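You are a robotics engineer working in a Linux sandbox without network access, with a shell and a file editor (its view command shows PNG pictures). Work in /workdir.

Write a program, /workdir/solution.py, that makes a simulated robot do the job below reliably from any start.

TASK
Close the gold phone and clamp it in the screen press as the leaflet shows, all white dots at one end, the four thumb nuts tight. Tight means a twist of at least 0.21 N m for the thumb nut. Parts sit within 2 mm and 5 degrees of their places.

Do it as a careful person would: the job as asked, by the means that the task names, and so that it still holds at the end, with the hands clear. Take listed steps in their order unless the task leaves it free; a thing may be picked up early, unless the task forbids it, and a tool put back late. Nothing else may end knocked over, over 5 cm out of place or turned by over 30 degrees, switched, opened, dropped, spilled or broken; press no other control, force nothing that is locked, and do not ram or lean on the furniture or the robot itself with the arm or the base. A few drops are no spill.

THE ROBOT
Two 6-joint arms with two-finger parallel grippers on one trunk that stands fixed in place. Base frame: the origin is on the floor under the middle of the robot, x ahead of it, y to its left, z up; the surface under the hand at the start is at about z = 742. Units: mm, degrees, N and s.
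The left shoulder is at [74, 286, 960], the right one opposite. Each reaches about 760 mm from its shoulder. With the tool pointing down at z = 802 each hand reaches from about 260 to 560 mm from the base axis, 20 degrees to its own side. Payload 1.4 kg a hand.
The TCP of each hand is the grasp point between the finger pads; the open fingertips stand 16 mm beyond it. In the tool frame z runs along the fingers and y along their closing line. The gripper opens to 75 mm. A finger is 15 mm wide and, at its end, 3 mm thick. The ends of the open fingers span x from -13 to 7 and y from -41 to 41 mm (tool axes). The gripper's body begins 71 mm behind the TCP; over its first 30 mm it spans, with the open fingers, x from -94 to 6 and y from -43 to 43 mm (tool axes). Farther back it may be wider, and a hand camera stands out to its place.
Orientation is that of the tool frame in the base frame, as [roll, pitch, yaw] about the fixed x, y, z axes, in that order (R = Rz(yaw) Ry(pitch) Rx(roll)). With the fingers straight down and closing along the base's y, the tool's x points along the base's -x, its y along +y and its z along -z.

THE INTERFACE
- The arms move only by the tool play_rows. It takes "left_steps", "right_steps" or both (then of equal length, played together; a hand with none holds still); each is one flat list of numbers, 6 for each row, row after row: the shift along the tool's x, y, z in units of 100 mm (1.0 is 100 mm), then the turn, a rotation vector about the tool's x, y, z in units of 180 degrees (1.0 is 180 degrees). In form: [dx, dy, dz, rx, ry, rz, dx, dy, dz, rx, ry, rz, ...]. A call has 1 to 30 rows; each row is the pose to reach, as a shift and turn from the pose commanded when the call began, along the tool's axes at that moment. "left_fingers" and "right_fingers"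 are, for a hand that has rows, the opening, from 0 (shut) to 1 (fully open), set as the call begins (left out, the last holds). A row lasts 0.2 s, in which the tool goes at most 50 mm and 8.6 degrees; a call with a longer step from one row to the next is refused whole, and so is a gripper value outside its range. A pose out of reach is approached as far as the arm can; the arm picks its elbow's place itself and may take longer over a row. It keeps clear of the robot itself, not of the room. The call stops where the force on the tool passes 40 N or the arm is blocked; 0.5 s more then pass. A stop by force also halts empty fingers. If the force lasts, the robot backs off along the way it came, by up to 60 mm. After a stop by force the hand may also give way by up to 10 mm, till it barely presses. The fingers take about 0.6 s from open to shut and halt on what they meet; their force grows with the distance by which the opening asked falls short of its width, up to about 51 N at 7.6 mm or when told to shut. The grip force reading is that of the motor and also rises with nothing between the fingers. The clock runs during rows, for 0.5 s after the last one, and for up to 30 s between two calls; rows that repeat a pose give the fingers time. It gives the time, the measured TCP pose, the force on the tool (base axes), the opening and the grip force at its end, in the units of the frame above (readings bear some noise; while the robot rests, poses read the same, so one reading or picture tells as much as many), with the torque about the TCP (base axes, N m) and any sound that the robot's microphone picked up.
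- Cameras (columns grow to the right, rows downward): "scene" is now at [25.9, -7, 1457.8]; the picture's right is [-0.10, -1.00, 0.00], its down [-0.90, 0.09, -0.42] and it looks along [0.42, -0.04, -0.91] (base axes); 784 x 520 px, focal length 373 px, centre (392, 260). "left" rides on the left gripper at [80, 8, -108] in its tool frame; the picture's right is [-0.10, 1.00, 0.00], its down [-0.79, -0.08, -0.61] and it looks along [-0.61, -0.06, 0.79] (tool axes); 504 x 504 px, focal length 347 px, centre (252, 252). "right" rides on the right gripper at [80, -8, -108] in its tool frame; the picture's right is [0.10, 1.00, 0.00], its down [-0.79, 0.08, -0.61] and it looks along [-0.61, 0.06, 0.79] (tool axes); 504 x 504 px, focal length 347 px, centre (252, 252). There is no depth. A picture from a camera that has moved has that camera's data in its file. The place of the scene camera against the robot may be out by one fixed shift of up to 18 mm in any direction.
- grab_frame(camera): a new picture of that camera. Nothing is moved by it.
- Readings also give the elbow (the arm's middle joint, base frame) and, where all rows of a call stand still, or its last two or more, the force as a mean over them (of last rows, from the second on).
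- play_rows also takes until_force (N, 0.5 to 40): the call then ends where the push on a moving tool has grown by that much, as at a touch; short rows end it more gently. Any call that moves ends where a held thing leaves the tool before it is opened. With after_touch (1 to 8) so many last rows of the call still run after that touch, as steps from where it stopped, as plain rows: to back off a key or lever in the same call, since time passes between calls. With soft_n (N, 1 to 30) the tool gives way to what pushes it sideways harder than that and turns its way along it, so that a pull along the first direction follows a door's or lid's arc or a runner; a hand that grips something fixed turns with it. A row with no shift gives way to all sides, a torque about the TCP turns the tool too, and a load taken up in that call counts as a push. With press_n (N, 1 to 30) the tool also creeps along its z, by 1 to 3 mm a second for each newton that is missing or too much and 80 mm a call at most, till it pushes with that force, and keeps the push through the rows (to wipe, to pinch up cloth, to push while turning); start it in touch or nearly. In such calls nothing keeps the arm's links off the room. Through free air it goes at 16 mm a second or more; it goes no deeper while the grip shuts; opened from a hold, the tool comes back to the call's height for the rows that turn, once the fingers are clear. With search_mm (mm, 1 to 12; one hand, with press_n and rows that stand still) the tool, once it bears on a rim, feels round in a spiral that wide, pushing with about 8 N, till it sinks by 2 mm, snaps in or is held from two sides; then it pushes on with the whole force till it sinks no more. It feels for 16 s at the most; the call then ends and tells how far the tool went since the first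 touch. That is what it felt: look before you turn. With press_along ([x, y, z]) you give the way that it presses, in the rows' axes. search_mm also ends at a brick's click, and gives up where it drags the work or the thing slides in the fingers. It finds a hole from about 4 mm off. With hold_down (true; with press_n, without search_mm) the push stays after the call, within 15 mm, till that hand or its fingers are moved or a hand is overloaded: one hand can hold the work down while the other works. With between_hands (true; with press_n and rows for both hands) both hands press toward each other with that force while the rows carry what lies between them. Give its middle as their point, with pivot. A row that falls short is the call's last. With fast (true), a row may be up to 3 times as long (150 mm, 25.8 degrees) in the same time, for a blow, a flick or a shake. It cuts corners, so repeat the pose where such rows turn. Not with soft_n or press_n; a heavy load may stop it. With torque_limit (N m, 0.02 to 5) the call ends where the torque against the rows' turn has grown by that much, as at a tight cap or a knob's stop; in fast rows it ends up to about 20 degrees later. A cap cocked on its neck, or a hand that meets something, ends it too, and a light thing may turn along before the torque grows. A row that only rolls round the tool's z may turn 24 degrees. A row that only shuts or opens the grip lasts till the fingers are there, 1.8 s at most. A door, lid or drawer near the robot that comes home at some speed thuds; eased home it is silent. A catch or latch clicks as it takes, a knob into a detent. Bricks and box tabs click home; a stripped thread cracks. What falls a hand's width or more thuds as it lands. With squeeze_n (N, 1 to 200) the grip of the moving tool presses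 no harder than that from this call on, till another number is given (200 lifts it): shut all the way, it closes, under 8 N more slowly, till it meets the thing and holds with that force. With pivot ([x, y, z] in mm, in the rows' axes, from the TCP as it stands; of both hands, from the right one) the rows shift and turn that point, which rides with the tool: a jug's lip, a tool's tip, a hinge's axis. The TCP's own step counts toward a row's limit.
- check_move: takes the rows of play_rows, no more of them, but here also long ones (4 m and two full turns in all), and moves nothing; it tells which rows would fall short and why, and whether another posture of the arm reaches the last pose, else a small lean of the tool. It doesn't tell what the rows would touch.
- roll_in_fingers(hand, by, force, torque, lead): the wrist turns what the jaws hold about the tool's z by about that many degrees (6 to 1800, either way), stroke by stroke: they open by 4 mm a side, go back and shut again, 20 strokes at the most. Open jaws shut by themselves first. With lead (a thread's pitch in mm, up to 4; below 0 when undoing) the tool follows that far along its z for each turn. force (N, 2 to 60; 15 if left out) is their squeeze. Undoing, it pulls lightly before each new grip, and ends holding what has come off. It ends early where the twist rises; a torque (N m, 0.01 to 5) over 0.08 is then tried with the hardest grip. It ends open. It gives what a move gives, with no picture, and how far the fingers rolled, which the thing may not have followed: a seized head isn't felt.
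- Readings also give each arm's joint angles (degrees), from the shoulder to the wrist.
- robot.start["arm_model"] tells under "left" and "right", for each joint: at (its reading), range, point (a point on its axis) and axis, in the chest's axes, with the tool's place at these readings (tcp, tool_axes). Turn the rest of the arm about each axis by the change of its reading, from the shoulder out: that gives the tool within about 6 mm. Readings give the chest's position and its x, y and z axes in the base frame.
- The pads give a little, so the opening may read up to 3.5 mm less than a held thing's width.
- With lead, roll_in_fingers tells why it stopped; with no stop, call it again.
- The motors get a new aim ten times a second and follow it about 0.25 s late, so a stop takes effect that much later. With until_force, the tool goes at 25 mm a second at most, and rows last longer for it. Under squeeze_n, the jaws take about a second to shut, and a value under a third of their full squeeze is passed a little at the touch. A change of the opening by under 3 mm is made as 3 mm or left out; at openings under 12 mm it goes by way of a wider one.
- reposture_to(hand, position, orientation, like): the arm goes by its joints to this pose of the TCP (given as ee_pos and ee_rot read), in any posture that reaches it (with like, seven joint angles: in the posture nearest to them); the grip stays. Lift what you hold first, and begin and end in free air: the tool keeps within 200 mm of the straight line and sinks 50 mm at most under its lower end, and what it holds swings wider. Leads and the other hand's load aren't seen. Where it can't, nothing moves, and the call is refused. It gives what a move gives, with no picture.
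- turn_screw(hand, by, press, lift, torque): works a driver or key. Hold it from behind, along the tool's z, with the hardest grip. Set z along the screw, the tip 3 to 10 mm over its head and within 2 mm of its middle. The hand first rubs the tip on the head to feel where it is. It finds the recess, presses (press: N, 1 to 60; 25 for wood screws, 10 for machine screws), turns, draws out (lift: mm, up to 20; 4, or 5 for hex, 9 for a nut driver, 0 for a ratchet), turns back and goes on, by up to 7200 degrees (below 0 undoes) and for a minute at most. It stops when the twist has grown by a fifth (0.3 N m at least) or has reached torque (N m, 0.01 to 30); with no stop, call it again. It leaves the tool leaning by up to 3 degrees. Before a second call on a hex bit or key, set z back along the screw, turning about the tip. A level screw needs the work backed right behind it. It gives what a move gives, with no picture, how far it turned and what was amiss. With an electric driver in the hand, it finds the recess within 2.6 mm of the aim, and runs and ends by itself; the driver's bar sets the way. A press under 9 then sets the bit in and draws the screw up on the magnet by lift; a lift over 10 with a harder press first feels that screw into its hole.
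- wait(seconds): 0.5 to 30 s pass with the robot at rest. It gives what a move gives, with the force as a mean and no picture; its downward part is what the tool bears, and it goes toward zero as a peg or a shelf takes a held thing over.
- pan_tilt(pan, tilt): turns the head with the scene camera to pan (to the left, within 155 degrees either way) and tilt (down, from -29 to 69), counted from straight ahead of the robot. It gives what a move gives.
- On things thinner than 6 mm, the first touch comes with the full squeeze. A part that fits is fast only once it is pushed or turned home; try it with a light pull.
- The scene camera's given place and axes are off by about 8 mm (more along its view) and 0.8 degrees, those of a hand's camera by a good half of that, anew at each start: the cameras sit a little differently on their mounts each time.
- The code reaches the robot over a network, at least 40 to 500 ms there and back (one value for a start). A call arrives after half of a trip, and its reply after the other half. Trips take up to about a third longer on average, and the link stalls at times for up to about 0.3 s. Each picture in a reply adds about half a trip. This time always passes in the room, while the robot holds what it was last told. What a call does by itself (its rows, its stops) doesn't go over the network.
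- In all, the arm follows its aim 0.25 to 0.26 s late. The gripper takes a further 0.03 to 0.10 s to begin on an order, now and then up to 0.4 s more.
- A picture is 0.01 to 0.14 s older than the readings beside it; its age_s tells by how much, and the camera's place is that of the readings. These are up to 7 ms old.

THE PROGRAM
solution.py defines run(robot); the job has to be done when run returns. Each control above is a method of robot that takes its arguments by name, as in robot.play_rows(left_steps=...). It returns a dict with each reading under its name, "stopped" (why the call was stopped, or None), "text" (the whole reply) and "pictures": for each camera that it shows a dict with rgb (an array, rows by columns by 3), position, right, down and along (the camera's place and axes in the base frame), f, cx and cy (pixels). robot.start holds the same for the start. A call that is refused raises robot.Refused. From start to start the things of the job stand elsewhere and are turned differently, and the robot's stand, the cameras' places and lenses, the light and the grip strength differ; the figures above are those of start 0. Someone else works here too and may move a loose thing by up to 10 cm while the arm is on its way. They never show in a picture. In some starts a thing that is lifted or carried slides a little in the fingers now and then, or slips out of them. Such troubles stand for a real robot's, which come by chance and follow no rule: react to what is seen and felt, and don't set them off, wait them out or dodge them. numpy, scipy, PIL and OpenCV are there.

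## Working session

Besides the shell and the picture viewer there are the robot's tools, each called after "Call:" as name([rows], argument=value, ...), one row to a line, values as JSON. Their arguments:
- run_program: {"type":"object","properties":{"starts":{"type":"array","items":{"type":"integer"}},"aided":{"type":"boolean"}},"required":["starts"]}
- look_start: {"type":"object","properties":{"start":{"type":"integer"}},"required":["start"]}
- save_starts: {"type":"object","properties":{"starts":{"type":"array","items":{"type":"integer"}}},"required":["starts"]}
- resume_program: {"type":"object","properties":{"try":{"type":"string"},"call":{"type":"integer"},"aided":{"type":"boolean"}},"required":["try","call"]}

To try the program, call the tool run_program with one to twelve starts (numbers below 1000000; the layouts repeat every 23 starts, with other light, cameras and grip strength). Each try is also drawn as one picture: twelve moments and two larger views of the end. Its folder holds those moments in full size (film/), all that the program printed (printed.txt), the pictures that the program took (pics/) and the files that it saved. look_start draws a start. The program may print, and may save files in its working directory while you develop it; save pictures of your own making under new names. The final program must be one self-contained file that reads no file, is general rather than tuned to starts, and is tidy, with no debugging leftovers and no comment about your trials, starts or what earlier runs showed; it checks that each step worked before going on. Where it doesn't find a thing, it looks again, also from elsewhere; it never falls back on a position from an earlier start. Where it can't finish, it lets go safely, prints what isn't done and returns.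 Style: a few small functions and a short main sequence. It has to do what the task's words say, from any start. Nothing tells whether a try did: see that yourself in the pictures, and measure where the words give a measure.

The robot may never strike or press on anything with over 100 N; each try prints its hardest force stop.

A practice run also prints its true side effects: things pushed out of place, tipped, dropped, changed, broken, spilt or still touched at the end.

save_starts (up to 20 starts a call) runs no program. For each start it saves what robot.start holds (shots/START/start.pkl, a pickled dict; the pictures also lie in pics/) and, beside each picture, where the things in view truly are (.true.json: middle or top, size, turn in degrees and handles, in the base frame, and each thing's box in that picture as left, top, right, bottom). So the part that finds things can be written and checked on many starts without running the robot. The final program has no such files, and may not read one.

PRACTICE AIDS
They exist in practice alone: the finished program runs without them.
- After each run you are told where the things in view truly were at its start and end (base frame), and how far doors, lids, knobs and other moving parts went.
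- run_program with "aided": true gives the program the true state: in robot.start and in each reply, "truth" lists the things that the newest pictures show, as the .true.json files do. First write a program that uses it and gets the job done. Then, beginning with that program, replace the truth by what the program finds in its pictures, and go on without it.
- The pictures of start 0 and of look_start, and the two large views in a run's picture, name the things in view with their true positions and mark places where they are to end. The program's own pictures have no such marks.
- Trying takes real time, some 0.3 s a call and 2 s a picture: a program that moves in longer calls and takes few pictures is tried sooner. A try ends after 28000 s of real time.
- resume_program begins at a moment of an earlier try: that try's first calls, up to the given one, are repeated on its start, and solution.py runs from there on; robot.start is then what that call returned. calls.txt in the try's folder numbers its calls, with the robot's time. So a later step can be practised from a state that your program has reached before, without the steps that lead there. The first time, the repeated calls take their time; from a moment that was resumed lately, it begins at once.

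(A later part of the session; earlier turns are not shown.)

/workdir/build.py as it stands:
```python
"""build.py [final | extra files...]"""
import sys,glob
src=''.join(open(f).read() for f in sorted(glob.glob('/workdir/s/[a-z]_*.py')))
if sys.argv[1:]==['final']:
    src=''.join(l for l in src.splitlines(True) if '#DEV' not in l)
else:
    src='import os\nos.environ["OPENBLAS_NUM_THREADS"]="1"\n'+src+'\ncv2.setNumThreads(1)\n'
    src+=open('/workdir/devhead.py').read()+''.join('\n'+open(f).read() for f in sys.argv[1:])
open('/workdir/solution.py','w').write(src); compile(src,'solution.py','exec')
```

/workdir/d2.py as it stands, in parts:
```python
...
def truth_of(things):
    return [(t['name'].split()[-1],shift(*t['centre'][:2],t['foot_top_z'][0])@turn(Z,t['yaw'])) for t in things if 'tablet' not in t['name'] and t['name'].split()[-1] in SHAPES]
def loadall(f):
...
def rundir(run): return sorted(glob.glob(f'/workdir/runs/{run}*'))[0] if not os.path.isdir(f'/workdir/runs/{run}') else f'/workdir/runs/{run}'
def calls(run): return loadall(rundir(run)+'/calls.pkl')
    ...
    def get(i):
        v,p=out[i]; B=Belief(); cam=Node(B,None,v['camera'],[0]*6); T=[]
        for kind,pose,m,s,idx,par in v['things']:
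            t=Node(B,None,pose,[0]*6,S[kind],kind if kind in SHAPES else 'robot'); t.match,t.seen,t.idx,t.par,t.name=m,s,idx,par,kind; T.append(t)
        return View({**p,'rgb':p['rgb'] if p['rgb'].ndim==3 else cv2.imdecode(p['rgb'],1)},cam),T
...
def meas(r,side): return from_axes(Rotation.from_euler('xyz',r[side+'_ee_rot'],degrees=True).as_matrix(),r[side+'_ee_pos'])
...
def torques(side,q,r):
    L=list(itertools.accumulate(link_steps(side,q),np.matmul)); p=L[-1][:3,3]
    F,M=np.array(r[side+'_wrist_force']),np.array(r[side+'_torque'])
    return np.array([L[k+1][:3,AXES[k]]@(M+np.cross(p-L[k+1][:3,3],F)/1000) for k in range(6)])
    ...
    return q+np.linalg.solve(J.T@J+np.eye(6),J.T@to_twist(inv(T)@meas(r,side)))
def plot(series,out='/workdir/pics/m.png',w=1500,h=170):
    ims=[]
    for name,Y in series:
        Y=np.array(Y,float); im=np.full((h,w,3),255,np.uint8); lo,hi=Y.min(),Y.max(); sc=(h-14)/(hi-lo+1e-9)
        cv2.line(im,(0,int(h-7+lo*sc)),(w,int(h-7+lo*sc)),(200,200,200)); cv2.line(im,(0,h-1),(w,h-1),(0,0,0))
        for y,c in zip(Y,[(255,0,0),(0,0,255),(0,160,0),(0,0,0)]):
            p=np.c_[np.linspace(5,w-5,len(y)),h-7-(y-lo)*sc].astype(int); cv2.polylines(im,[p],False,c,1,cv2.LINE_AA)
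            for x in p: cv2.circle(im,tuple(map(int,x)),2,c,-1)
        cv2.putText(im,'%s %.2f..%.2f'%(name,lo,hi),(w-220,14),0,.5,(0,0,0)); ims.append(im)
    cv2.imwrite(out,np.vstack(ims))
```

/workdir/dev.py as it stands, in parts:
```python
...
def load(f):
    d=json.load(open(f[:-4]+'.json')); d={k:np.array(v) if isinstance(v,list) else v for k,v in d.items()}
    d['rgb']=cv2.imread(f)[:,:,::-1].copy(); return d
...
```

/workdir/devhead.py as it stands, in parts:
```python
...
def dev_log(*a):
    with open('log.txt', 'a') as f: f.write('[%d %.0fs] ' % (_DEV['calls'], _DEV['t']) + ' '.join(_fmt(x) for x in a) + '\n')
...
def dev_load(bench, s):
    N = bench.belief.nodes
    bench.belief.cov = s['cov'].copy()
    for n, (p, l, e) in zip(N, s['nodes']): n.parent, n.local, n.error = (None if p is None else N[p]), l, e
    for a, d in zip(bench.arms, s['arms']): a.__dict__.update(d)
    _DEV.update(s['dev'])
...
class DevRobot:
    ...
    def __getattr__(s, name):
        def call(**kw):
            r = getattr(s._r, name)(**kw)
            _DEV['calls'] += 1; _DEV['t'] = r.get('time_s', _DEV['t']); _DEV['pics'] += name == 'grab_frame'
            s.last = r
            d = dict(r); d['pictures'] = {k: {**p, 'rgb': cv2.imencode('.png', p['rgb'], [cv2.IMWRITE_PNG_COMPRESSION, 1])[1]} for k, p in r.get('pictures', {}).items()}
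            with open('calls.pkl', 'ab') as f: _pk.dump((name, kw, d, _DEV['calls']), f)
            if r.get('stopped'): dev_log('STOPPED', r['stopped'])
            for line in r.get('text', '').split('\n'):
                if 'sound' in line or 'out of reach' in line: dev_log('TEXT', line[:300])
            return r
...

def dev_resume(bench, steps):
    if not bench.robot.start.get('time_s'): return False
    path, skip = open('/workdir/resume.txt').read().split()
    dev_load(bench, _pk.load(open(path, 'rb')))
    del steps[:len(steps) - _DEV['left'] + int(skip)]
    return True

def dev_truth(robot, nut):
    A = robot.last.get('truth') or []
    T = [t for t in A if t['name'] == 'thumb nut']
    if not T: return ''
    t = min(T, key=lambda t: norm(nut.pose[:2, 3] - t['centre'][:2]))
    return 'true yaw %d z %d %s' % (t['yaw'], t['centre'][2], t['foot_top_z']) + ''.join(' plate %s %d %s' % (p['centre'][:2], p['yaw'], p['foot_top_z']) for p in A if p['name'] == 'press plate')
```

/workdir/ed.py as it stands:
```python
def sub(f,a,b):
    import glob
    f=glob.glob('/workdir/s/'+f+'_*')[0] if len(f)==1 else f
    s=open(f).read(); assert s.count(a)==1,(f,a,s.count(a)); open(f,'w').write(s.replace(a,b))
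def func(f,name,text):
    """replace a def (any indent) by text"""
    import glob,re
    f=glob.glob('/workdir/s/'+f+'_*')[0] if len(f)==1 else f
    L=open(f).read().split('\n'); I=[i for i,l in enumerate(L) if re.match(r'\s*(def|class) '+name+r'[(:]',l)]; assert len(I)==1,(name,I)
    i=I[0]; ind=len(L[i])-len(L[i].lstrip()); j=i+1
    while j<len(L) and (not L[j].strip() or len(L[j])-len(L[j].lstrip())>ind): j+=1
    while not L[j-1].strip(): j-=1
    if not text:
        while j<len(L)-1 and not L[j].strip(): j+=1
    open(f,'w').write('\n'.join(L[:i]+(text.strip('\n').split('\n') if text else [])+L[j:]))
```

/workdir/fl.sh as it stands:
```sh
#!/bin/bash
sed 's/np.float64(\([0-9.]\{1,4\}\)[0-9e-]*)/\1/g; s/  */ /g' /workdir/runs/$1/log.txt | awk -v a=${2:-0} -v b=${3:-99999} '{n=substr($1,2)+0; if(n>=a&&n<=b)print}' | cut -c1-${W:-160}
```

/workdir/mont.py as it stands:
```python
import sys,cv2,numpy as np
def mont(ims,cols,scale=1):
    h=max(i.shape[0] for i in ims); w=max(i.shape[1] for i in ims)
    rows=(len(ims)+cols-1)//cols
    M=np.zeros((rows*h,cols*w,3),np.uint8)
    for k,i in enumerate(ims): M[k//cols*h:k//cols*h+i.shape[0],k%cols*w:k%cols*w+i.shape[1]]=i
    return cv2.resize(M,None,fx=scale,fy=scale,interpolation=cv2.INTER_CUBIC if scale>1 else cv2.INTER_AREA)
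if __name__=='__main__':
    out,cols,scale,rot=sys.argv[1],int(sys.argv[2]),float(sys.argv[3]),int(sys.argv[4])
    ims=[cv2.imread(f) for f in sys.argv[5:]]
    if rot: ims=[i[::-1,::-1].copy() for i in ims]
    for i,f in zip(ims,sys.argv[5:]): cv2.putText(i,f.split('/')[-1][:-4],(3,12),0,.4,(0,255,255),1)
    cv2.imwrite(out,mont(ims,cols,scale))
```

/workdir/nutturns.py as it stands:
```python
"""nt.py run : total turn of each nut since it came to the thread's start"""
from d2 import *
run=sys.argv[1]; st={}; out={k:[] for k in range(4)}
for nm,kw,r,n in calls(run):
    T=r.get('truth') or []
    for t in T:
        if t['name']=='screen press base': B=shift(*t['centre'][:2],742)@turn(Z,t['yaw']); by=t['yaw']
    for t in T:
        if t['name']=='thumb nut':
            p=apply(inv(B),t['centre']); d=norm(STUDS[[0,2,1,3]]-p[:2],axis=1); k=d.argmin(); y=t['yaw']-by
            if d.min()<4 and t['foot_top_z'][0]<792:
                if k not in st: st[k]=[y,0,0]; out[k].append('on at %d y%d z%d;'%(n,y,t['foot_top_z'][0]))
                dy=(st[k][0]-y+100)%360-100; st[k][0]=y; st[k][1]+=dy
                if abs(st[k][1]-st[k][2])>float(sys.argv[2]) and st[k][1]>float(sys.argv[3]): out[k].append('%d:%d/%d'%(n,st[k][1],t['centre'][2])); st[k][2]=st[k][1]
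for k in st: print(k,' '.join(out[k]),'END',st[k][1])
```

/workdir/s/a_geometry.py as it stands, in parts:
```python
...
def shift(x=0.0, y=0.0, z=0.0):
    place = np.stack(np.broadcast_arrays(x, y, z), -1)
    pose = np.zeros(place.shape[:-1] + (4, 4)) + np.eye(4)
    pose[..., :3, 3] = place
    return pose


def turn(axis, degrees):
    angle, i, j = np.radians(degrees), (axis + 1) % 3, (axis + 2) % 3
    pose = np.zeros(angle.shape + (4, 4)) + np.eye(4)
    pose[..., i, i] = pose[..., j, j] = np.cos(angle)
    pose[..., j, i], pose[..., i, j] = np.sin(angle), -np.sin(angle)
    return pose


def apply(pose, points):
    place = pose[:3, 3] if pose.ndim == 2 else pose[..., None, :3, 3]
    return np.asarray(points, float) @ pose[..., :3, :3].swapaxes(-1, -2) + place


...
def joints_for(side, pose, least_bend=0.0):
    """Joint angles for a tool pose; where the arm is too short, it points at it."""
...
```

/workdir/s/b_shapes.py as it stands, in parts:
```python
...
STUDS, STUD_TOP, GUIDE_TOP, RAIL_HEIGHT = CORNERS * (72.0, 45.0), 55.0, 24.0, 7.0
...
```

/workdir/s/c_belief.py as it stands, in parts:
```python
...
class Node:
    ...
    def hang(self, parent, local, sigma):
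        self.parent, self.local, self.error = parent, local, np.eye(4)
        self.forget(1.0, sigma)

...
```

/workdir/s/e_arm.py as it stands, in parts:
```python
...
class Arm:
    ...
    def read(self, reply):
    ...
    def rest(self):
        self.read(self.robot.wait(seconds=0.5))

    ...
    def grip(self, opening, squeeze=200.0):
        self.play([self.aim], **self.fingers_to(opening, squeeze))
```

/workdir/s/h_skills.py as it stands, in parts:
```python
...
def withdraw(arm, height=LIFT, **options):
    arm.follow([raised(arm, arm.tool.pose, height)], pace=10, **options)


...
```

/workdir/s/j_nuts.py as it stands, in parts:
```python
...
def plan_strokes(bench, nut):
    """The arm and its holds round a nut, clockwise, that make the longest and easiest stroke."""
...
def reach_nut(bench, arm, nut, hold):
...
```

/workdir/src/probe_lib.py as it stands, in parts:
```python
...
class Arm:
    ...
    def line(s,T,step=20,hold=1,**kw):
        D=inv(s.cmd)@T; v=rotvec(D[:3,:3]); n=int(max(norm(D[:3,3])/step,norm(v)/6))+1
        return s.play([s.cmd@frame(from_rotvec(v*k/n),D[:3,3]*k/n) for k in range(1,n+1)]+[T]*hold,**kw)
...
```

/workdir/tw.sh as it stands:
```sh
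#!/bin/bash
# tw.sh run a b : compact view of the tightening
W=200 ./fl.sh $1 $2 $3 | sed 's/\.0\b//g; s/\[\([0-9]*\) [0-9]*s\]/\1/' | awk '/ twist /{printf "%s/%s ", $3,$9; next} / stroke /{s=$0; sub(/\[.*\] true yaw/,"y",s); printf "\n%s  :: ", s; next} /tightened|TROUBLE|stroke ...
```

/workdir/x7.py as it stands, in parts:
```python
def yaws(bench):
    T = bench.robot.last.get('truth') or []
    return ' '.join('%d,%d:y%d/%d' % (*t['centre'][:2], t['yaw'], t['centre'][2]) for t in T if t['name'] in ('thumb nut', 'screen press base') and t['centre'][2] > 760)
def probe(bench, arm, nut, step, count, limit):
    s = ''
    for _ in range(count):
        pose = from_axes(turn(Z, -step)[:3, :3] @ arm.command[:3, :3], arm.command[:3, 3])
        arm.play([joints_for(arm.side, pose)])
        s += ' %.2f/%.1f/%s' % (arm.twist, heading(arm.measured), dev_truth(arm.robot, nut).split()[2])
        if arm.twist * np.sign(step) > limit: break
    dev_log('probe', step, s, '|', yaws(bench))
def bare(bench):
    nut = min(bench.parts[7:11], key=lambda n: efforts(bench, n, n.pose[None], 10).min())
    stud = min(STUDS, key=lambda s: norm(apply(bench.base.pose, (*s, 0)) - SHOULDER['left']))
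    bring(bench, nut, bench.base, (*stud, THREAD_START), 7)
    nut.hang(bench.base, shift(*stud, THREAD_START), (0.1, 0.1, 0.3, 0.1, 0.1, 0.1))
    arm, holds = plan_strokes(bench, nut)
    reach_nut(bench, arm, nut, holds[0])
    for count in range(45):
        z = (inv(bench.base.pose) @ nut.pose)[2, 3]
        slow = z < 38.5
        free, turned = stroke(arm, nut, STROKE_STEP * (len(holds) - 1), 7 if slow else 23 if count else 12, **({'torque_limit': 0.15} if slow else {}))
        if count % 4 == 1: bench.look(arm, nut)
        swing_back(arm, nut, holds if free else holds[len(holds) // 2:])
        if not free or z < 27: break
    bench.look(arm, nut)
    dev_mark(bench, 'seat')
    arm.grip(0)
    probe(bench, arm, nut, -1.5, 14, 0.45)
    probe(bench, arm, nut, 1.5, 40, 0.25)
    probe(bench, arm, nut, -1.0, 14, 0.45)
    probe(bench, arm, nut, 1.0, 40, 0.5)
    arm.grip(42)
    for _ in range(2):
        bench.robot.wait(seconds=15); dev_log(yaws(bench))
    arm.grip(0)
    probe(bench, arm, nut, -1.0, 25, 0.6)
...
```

```bash
cd /workdir && python3 - <<'E' 2>&1 | tail -30
from d2 import *
import re,collections
for run in ('018_start0','023_start1','023_start7','023_start11','024_start0'):
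    seen=collections.defaultdict(list)
    for nm,kw,r,n in calls(run):
        for l in r.get('text','').split('\n'):
            if not re.match(r'(time_s|(left|right)[_ ](ee|wrist|torque|gripper|finger|joint|elbow)|chest|head pan|stopped in)',l): seen[re.sub(r'[-\d.]+','#',l)[:100]].append(n)
        for k in r:
            if not re.match(r'(time_s|left|right|chest|head|stopped|text|truth|pictures)',k): seen['KEY '+k+str(r[k])[:50]].append(n)
    print(run,{k:v[:6] for k,v in seen.items()})
E
./tw.sh 023_start7 560 576 | cut -c1-100;  ./tw.sh 023_start7 902 968; ./tw.sh 023_start1 350 362;./tw.sh 023_start1 505 515
```

```text
018_start0 {'taken': [0, 454, 456, 461, 464, 466], 'KEY taken': [0, 454, 456, 461, 464, 466], "KEY arm_model{'left': {'at': [45.2, 18.83, 0.0, 86.19, 74.17, 9": [0], 'left_mean force: [#, #, #]': [452, 460, 485, 489, 492, 494], 'right_mean force: [#, #, #]': [452, 460, 485, 489, 492, 494]}
023_start1 {"KEY arm_model{'left': {'at': [11.01, 6.27, 0.0, 101.87, 71.22, ": [0], 'left_mean force: [#, #, #]': [4, 6, 9, 11, 13, 14], 'right_mean force: [#, #, #]': [4, 6, 9, 11, 13, 14], 'taken': [5, 7, 10, 12, 15, 19], 'KEY taken': [5, 7, 10, 12, 15, 19]}
023_start7 {"KEY arm_model{'left': {'at': [43.31, 15.64, 0.0, 83.19, 80.49, ": [0], 'left_mean force: [#, #, #]': [4, 7, 10, 13, 15, 16], 'right_mean force: [#, #, #]': [4, 7, 10, 13, 15, 16], 'taken': [5, 8, 11, 14, 17, 21], 'KEY taken': [5, 8, 11, 14, 17, 21]}
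023_start11 {"KEY arm_model{'left': {'at': [28.95, 12.12, 0.0, 95.15, 72.42, ": [0], 'left_mean force: [#, #, #]': [4, 7, 9, 10, 12, 13], 'right_mean force: [#, #, #]': [4, 7, 9, 10, 12, 13], 'taken': [5, 8, 11, 14, 17, 21], 'KEY taken': [5, 8, 11, 14, 17, 21], 'heard: thud': [43], 'KEY heardthud': [43]}
024_start0 {"KEY arm_model{'left': {'at': [45.2, 18.83, 0.0, 86.19, 74.17, 9": [0], 'left_mean force: [#, #, #]': [4, 7, 9, 10, 12, 13], 'right_mean force: [#, #, #]': [4, 7, 9, 10, 12, 13], 'taken': [5, 8, 11, 14, 17, 21], 'KEY taken': [5, 8, 11, 14, 17, 21]}

561 stroke 172.50 True 27.00 0.06 y -166 z 792 [784, 799] plate [425, 54] 135 [777, 805]  :: 
564 stroke 172.50 True 27.20 0.06 y 22 z 791 [784, 799] plate [425, 54] 135 [777, 805]  :: 
566 stroke 172.50 True 26.50 0.05 y -147 z 791 [783, 798] plate [425, 54] 135 [777, 805]  :: 
569 stroke 90.70 True 25.50 0.09 y 124 z 790 [783, 798] plate [425, 54] 135 [777, 806]  :: 
573 stroke 130.39 True 25.60 0.09 y -6 z 790 [782, 797] plate [426, 55] 135 [776, 809]  :: 

902 tightened 96.03
902 strokes 0.04 left 31 8.00
907 stroke 150.00 True 25.50 0.03 y -136 z 790 [783, 798] plate [426, 55] 135 [777, 806]  :: 
911 stroke 150.00 False 25.80 0.02 y 169 z 790 [783, 798] plate [426, 55] 135 [777, 806]  :: 0.08/167 0.05/165 0.16/163 0.05/161 0.15/159 0.17/157 0.09/155 0.16/153 0.16/152 0.17/150 0.15/149 0.17/147 0.15/146 0.13/144 
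929 stroke 150.00 False 25.80 -0.11 y 141 z 790 [783, 798] plate [426, 55] 135 [776, 806]  :: 0.11/141 0.16/140 0.10/138 0.17/136 0.18/135 0.12/133 0.12/131 0.21/129 0.05/128 0.19/126 0.18/125 0.18/123 0.20/122 0.10/120 
947 stroke 150.00 False 25.80 -0.01 y 112 z 790 [783, 798] plate [426, 55] 134 [776, 806]  :: 0.16/111 0.19/110 0.16/109 0.14/107 0.22/106 0.16/105 0.16/103 0.18/102 0.16/100 0.22/99 0.12/98 0.24/97 0.25/96 0.26/95 
964 stroke 150.00 False 25.80 0.02 y 95 z 790 [782, 798] plate [426, 56] 134 [776, 806]  :: 0.27/95 0.32/94 
968 tightened 263.05
968 strokes 0.04 right 31 8.00

350 stroke 135.00 True 25.20 0.06 y -179 z 792 [784, 799] plate [533, 275] -10 [777, 805]  :: 
352 stroke 135.00 True 25.40 0.07 y 46 z 791 [784, 799] plate [534, 275] -11 [777, 805]  :: 
355 stroke 135.00 True 25.40 0.09 y -89 z 791 [783, 798] plate [534, 275] -11 [777, 805]  :: 
357 stroke 135.00 True 25.20 0.01 y 136 z 791 [783, 798] plate [534, 275] -11 [777, 805]  :: 
360 stroke 67.78 True 25.40 0.10 y 69 z 790 [783, 798] plate [534, 276] -11 [776, 807]  :: 

506 stroke 225.00 True 25.40 0.09 y 5 z 792 [784, 799] plate [534, 275] -11 [777, 806]  :: 
509 stroke 225.00 True 25.70 0.08 y 141 z 791 [783, 798] plate [534, 275] -11 [777, 806]  :: 
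513 stroke 204.20 True 27.10 0.17 y -38 z 790 [783, 798] plate [534, 276] -11 [777, 806]  :: 
```

```bash
cd /workdir
python3 - <<'E'
from ed import *
sub('/workdir/devhead.py',"if 'sound' in line or","if 'heard' in line or")
s=open('/workdir/x7.py').read()
s=s[:s.index('def bare')]+'''
def dev_resume(bench, steps):
    dev_load(bench, _pk.load(open('/workdir/runs/024_start0/mark_57.pkl', 'rb')))
def bare(bench):
    for arm in bench.arms:
        arm.rest(); arm.command = arm.measured
    nut = [n for n in bench.parts[7:11] if n.parent is bench.base][0]
    nut.hang(bench.base, shift(-72, -45, 40.6), (0.1, 0.1, 0.3, 0.1, 0.1, 0.1))
    arm = bench.arms[0]
    arm.grip(42)
    withdraw(arm)
    arm, holds = plan_strokes(bench, nut)
    reach_nut(bench, arm, nut, holds[len(holds) // 2])
    arm.grip(0)
    probe(bench, arm, nut, -1.0, 14, 0.45)
    probe(bench, arm, nut, -4.0, 5, 0.45)
    probe(bench, arm, nut, 4.0, 5, 0.25)
    probe(bench, arm, nut, 1.0, 40, 0.22)
    probe(bench, arm, nut, -0.7, 14, 0.45)
    probe(bench, arm, nut, 0.7, 40, 0.48)
    arm.grip(42)
    bench.robot.wait(seconds=10); dev_log(yaws(bench))
    arm.grip(0)
    probe(bench, arm, nut, -0.7, 25, 0.6)
    probe(bench, arm, nut, -3, 10, 0.6)
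def leaflet(bench):
    return [("bare", bare)]
def stand_clear(bench): pass
'''
open('/workdir/x7.py','w').write(s)
E
python3 build.py x7.py; ls runs/024_start0/*.pkl
```

```text
runs/024_start0/calls.pkl
runs/024_start0/mark_103.pkl
runs/024_start0/mark_30.pkl
runs/024_start0/mark_57.pkl
runs/024_start0/views.pkl
```

Call:
resume_program(try="024_start0", call=96, aided=true)

```text
start 0: the program ran to its end; ended at 386 s after 140 calls; force stops 0; side effects: press nut3 is still touched; picture: runs/025_start0/film.png
truly, at the start (base frame, mm): screen press base middle [466.0, 72.0, 770.0], turned -66.0 degrees; pressing pad middle [201.0, 60.0, 744.0], turned -45.0 degrees; open gold phone middle [592.0, -31.0, 745.0], turned 53.0 degrees; small logic board middle [487.0, -309.0, 744.0], turned -64.0 degrees; narrow silver battery middle [465.0, -212.0, 744.0], turned 163.0 degrees; small phone screen middle [647.0, -95.0, 751.0], turned 45.0 degrees; pressing pad middle [373.0, -59.0, 744.0], turned 108.0 degrees; press plate middle [332.0, 198.0, 756.0], turned 45.0 degrees; thumb nut middle [493.0, -138.0, 749.0], turned 6.0 degrees; thumb nut middle [538.0, -168.0, 749.0], turned 140.0 degrees; thumb nut middle [532.0, -271.0, 749.0], turned -129.0 degrees; thumb nut middle [307.0, 21.0, 749.0], turned 98.0 degrees; tablet main board middle [152.0, 258.0, 751.0], turned -45.0 degrees; tablet battery middle [255.0, 304.0, 745.0], turned -45.0 degrees; tablet battery middle [198.0, 361.0, 745.0], turned -45.0 degrees; press leaflet middle [591.0, 265.0, 873.0], turned -48.0 degrees
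truly, at the end (base frame, mm): screen press base middle [466.0, 72.0, 770.0], turned -66.0 degrees; pressing pad middle [201.0, 60.0, 744.0], turned -45.0 degrees; open gold phone middle [592.0, -31.0, 745.0], turned 53.0 degrees; small logic board middle [487.0, -309.0, 744.0], turned -64.0 degrees; narrow silver battery middle [465.0, -212.0, 744.0], turned 163.0 degrees; small phone screen middle [647.0, -95.0, 751.0], turned 45.0 degrees; pressing pad middle [373.0, -59.0, 744.0], turned 108.0 degrees; press plate middle [332.0, 198.0, 756.0], turned 45.0 degrees; thumb nut middle [493.0, -138.0, 749.0], turned 6.0 degrees; thumb nut middle [538.0, -168.0, 749.0], turned 140.0 degrees; thumb nut middle [532.0, -271.0, 749.0], turned -129.0 degrees; thumb nut middle [396.0, 121.0, 791.0], turned 162.0 degrees; press leaflet middle [591.0, 265.0, 873.0], turned -48.0 degrees; tablet battery middle [255.0, 304.0, 745.0], turned -45.0 degrees; tablet main board middle [152.0, 258.0, 751.0], turned -45.0 degrees; tablet battery middle [198.0, 361.0, 745.0], turned -45.0 degrees
```

```bash
cd /workdir; grep "probe\|TEXT\|STOP" runs/025_start0/log.txt | cut -c1-700
```

```text
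[87 257s] probe -1.00  -0.28/153.2/120 -0.32/153.3/120 -0.32/153.7/120 -0.37/154.6/121 -0.31/155.4/122 -0.36/156.4/123 -0.38/157.5/124 -0.37/158.6/125 -0.35/159.4/126 -0.30/160.8/128 -0.32/161.7/129 -0.27/162.7/130 -0.25/163.9/131 -0.27/164.9/132 | 466,72:y-66/770 396,120:y132/790
[92 262s] probe -4.00  -0.25/169.2/137 -0.17/173.3/141 -0.07/177.9/147 -0.08/-177.8/151 -0.08/-173.8/156 | 466,72:y-66/770 396,120:y156/791
[97 268s] probe 4.00  0.11/-176.2/154 0.08/-179.9/150 0.11/176.3/147 0.13/172.3/143 0.15/168.8/139 | 466,72:y-66/770 396,120:y139/791
[103 275s] probe 1.00  0.16/168.0/139 0.18/167.1/138 0.22/165.9/137 0.18/165.1/136 0.19/164.1/135 0.23/163.1/134 | 466,72:y-66/770 396,120:y134/790
[117 290s] probe -0.70  0.16/163.2/134 0.06/163.1/134 -0.04/163.1/134 -0.07/163.3/134 -0.20/163.5/134 -0.22/163.9/135 -0.24/164.0/135 -0.20/165.0/136 -0.18/165.6/137 -0.21/166.3/137 -0.20/167.1/138 -0.18/167.8/139 -0.13/168.7/140 -0.18/169.5/140 | 466,72:y-66/770 396,120:y140/791
[156 331s] probe 0.70  -0.09/169.4/141 -0.08/169.4/141 0.03/169.3/141 0.12/169.0/140 0.17/168.7/140 0.21/168.4/140 0.19/167.9/139 0.17/167.1/138 0.22/166.6/138 0.21/165.6/137 0.22/164.9/136 0.23/164.2/136 0.24/163.7/135 0.17/163.1/135 0.19/162.5/134 0.21/161.9/133 0.24/161.3/133 0.25/160.3/132 0.28/159.9/131 0.28/159.0/131 0.27/158.6/130 0.25/158.0/130 0.32/157.1/129 0.25/156.6/128 0.28/156.0/128 0.31/155.3/127 0.26/154.7/127 0.37/154.3/126 0.29/153.4/126 0.32/152.9/125 0.32/152.3/124 0.31/151.4/124 0.32/150.5/123 0.30/150.1/122 0.32/149.2/121 0.31/148.6/121 0.32/148.0/120 0.38/147.2/120 0.51/147.0/120 | 466,72:y-66/770 396,120:y120/790
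[184 372s] probe -0.70  0.12/144.7/120 0.08/145.1/120 -0.05/145.6/120 -0.02/145.9/120 -0.10/146.3/120 -0.16/146.6/120 -0.21/146.9/120 -0.28/147.3/120 -0.32/147.7/120 -0.31/148.2/120 -0.37/148.8/121 -0.37/149.6/122 -0.34/150.2/122 -0.33/151.0/123 -0.39/151.6/123 -0.33/152.4/124 -0.36/152.9/125 -0.35/153.5/125 -0.34/154.4/126 -0.37/155.0/127 -0.35/155.6/127 -0.34/156.5/128 -0.31/157.3/129 -0.30/157.8/129 -0.30/158.8/130 | 466,72:y-66/770 396,121:y130/790
[194 383s] probe -3  -0.29/161.9/133 -0.21/165.2/137 -0.19/168.3/140 -0.17/171.6/143 -0.12/175.1/147 -0.11/178.0/150 -0.04/-178.6/153 -0.09/-175.9/156 -0.04/-172.8/159 -0.10/-169.7/162 | 466,72:y-66/770 396,121:y162/791
```

```bash
cd /workdir; cat > nplot.py <<'E'
"""nplot.py run t0 : nut angles (rel. 2160) and torque over time"""
from d2 import *
run=sys.argv[1]; t0=float(sys.argv[2]); st={}; S={k:[] for k in range(4)}; Q=[]; P=[]
C=sum((calls(r) for r in run.split(',')),[]); tl=-1
for nm,kw,r,n in C:
    T=r.get('truth') or []
    if 'time_s' not in r: continue
    for t in T:
        if t['name']=='screen press base': B=shift(*t['centre'][:2],742)@turn(Z,t['yaw']); by=t['yaw']; P.append((r['time_s'],by))
    for t in T:
        if t['name']=='thumb nut':
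            p=apply(inv(B),t['centre']); d=norm(STUDS[[0,2,1,3]]-p[:2],axis=1); k=d.argmin(); y=t['yaw']-by
            if d.min()<4 and t['foot_top_z'][0]<792:
                if k not in st: st[k]=[y,0]
                st[k][1]+=(st[k][0]-y+100)%360-100; st[k][0]=y; S[k].append((r['time_s'],st[k][1]-2160,t['centre'][2]))
    if 'left_torque' in r: Q.append((r['time_s'],max(r['left_torque'][2],r['right_torque'][2])))
t1=float(sys.argv[3]) if len(sys.argv)>3 else Q[-1][0]; W,H=1500,800; im=np.full((H,W,3),255,np.uint8)
X_=lambda t:int((t-t0)/(t1-t0)*(W-50)+40); Y_=lambda a:int(300-a*2)
for a in range(-150,151,30): cv2.line(im,(0,Y_(a)),(W,Y_(a)),(220,220,220) if a else (0,0,0)); cv2.putText(im,str(a),(0,Y_(a)),0,.45,(0,0,0))
for q in (0,.1,.2,.3,.4,.5,.6): cv2.line(im,(0,int(780-q*280)),(W,int(780-q*280)),(220,220,220))
for t in range(int(t0//50*50),int(t1),50): cv2.putText(im,str(t),(X_(t),H-4),0,.45,(0,0,0)); cv2.line(im,(X_(t),0),(X_(t),H),(235,235,235))
for k,c in enumerate([(255,0,0),(0,0,255),(0,160,0),(200,0,200)]):
    p=np.array([(X_(t),Y_(max(a,-160))) for t,a,z in S[k] if t0<t<t1])
    if len(p):
        cv2.polylines(im,[p],False,c,1,cv2.LINE_AA)
        for (t,a,z) in S[k]:
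            if t0<t<t1: cv2.circle(im,(X_(t),Y_(max(a,-160))),3 if z<=790 else 1,c,-1)
    cv2.putText(im,'nut %d %s'%(k,STUDS[[0,2,1,3]][k]),(60+k*220,14),0,.5,c)
cv2.polylines(im,[np.array([(X_(t),int(780-q*280)) for t,q in Q if t0<t<t1])],False,(0,0,0),1,cv2.LINE_AA)
cv2.imwrite('/workdir/pics/m.png',im)
E
python3 nplot.py 023_start7 780 2>&1 | tail -3
```

```text
(no output)
```

View /workdir/pics/m.png

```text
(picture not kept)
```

```bash
cd /workdir
cat > t12.py <<'E'
from d2 import *
import re
for run in sys.argv[1:]:
    st={}; tot={}
    for nm,kw,r,n in calls(run):
        T=r.get('truth') or []
        for t in T:
            if t['name']=='screen press base': B=shift(*t['centre'][:2],742)@turn(Z,t['yaw']); by=t['yaw']
        for t in T:
            if t['name']=='thumb nut':
                p=apply(inv(B),t['centre']); d=norm(STUDS[[0,2,1,3]]-p[:2],axis=1); k=d.argmin(); y=t['yaw']-by
                if d.min()<4 and t['foot_top_z'][0]<792:
                    if k not in st: st[k]=[y,0]
                    st[k][1]+=(st[k][0]-y+100)%360-100; st[k][0]=y
        tot[n]={k:v[1] for k,v in st.items()}
    out={k:[] for k in range(4)}
    for m in re.finditer(r'\[(\d+) \d+s\]\s+gap \S+ \[(.*?)\]',open(rundir(run)+'/log.txt').read()):
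        p=np.array(m[2].split(),float); k=norm(STUDS[[0,2,1,3]]-p[:2],axis=1).argmin()
        if k in tot[int(m[1])]: out[k].append('%.2f'%(p[2]-(48.5-tot[int(m[1])][k]/288)))
    print(run,out)
E
python3 t12.py 023_start1 023_start7 023_start11 2>&1 | tail -3
```

```text
023_start1 {0: ['0.01', '0.38', '0.20', '0.10', '0.36', '0.21'], 1: ['-0.44', '-0.33', '-0.16', '0.08', '0.12'], 2: ['0.00', '0.15', '0.13', '0.14'], 3: ['0.11', '0.17', '0.19', '0.27', '0.25', '0.39', '0.53']}
023_start7 {0: ['-0.08', '-0.01', '0.11', '-0.01', '0.49', '0.33'], 1: ['-0.74', '-0.31', '-0.22', '0.07', '0.05'], 2: ['-0.57', '-0.52', '-0.38'], 3: ['0.03', '0.25', '0.40', '0.50']}
023_start11 {0: ['-10.39'], 1: ['-0.11', '0.15', '0.01'], 2: ['-0.14', '-0.15', '0.04', '-0.02'], 3: ['-0.08', '0.28', '0.37', '0.59', '0.59']}
```

```bash
cd /workdir && cat > t13.py <<'E'
from d2 import *
R=[]
for nm,kw,r,n in calls('025_start0'):
    if 123<=n<=154 or 98<=n<=103:
        y=[t['yaw'] for t in r['truth'] if t['name']=='thumb nut' and t['centre'][2]>780][0]
        q=joints_for('left',meas(r,'left')); R.append([(150-y)/100,r['left_torque'][2],*torques('left',q,r)])
R=np.array(R); print((R[:,1]-R[:,0]).mean(),(R[:,1]-R[:,0]).std(),(R[:,7]+R[:,0]).mean(),(R[:,7]+R[:,0]).std()); print(R[::4])
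S=[]
for run,a,b in (('023_start1',596,718),('023_start7',1103,1330)):
    A=[];B=[]
    for nm,kw,r,n in calls(run):
        if a<=n<=b and nm=='play_rows':
            s='left' if 'left_steps' in kw else 'right'
            A.append(r[s+'_torque'][2]); B.append(-torques(s,joints_for(s,meas(r,s)),r)[5])
    S.append((run,[A,B]))
plot(S,h=300)
E
python3 t13.py 2>&1 | tail -12
```

```text
0.06236842105263158 0.02795054001232551 -0.10204820229017128 0.03646828850249891
[[ 0.11  0.16 -0.26  0.42  0.56  0.32  0.13 -0.19]
 [ 0.15  0.19 -0.63  0.12 -0.13 -0.13  0.21 -0.27]
 [ 0.12  0.17  0.1  -0.31 -0.88 -0.54 -0.01 -0.2 ]
 [ 0.14  0.23 -0.18 -0.86 -1.47 -0.72  0.17 -0.31]
 [ 0.17  0.21 -0.16 -0.22 -0.1   0.1   0.04 -0.24]
 [ 0.19  0.28 -0.16  0.43  0.99  0.66  0.2  -0.32]
 [ 0.22  0.25 -0.19 -0.37 -0.78 -0.39  0.2  -0.31]
 [ 0.24  0.37 -0.13  0.09  0.62  0.49  0.05 -0.4 ]
 [ 0.26  0.31 -0.09  0.22  0.11 -0.01 -0.02 -0.33]
 [ 0.29  0.31 -0.19  0.52  0.89  0.52 -0.05 -0.34]]
```

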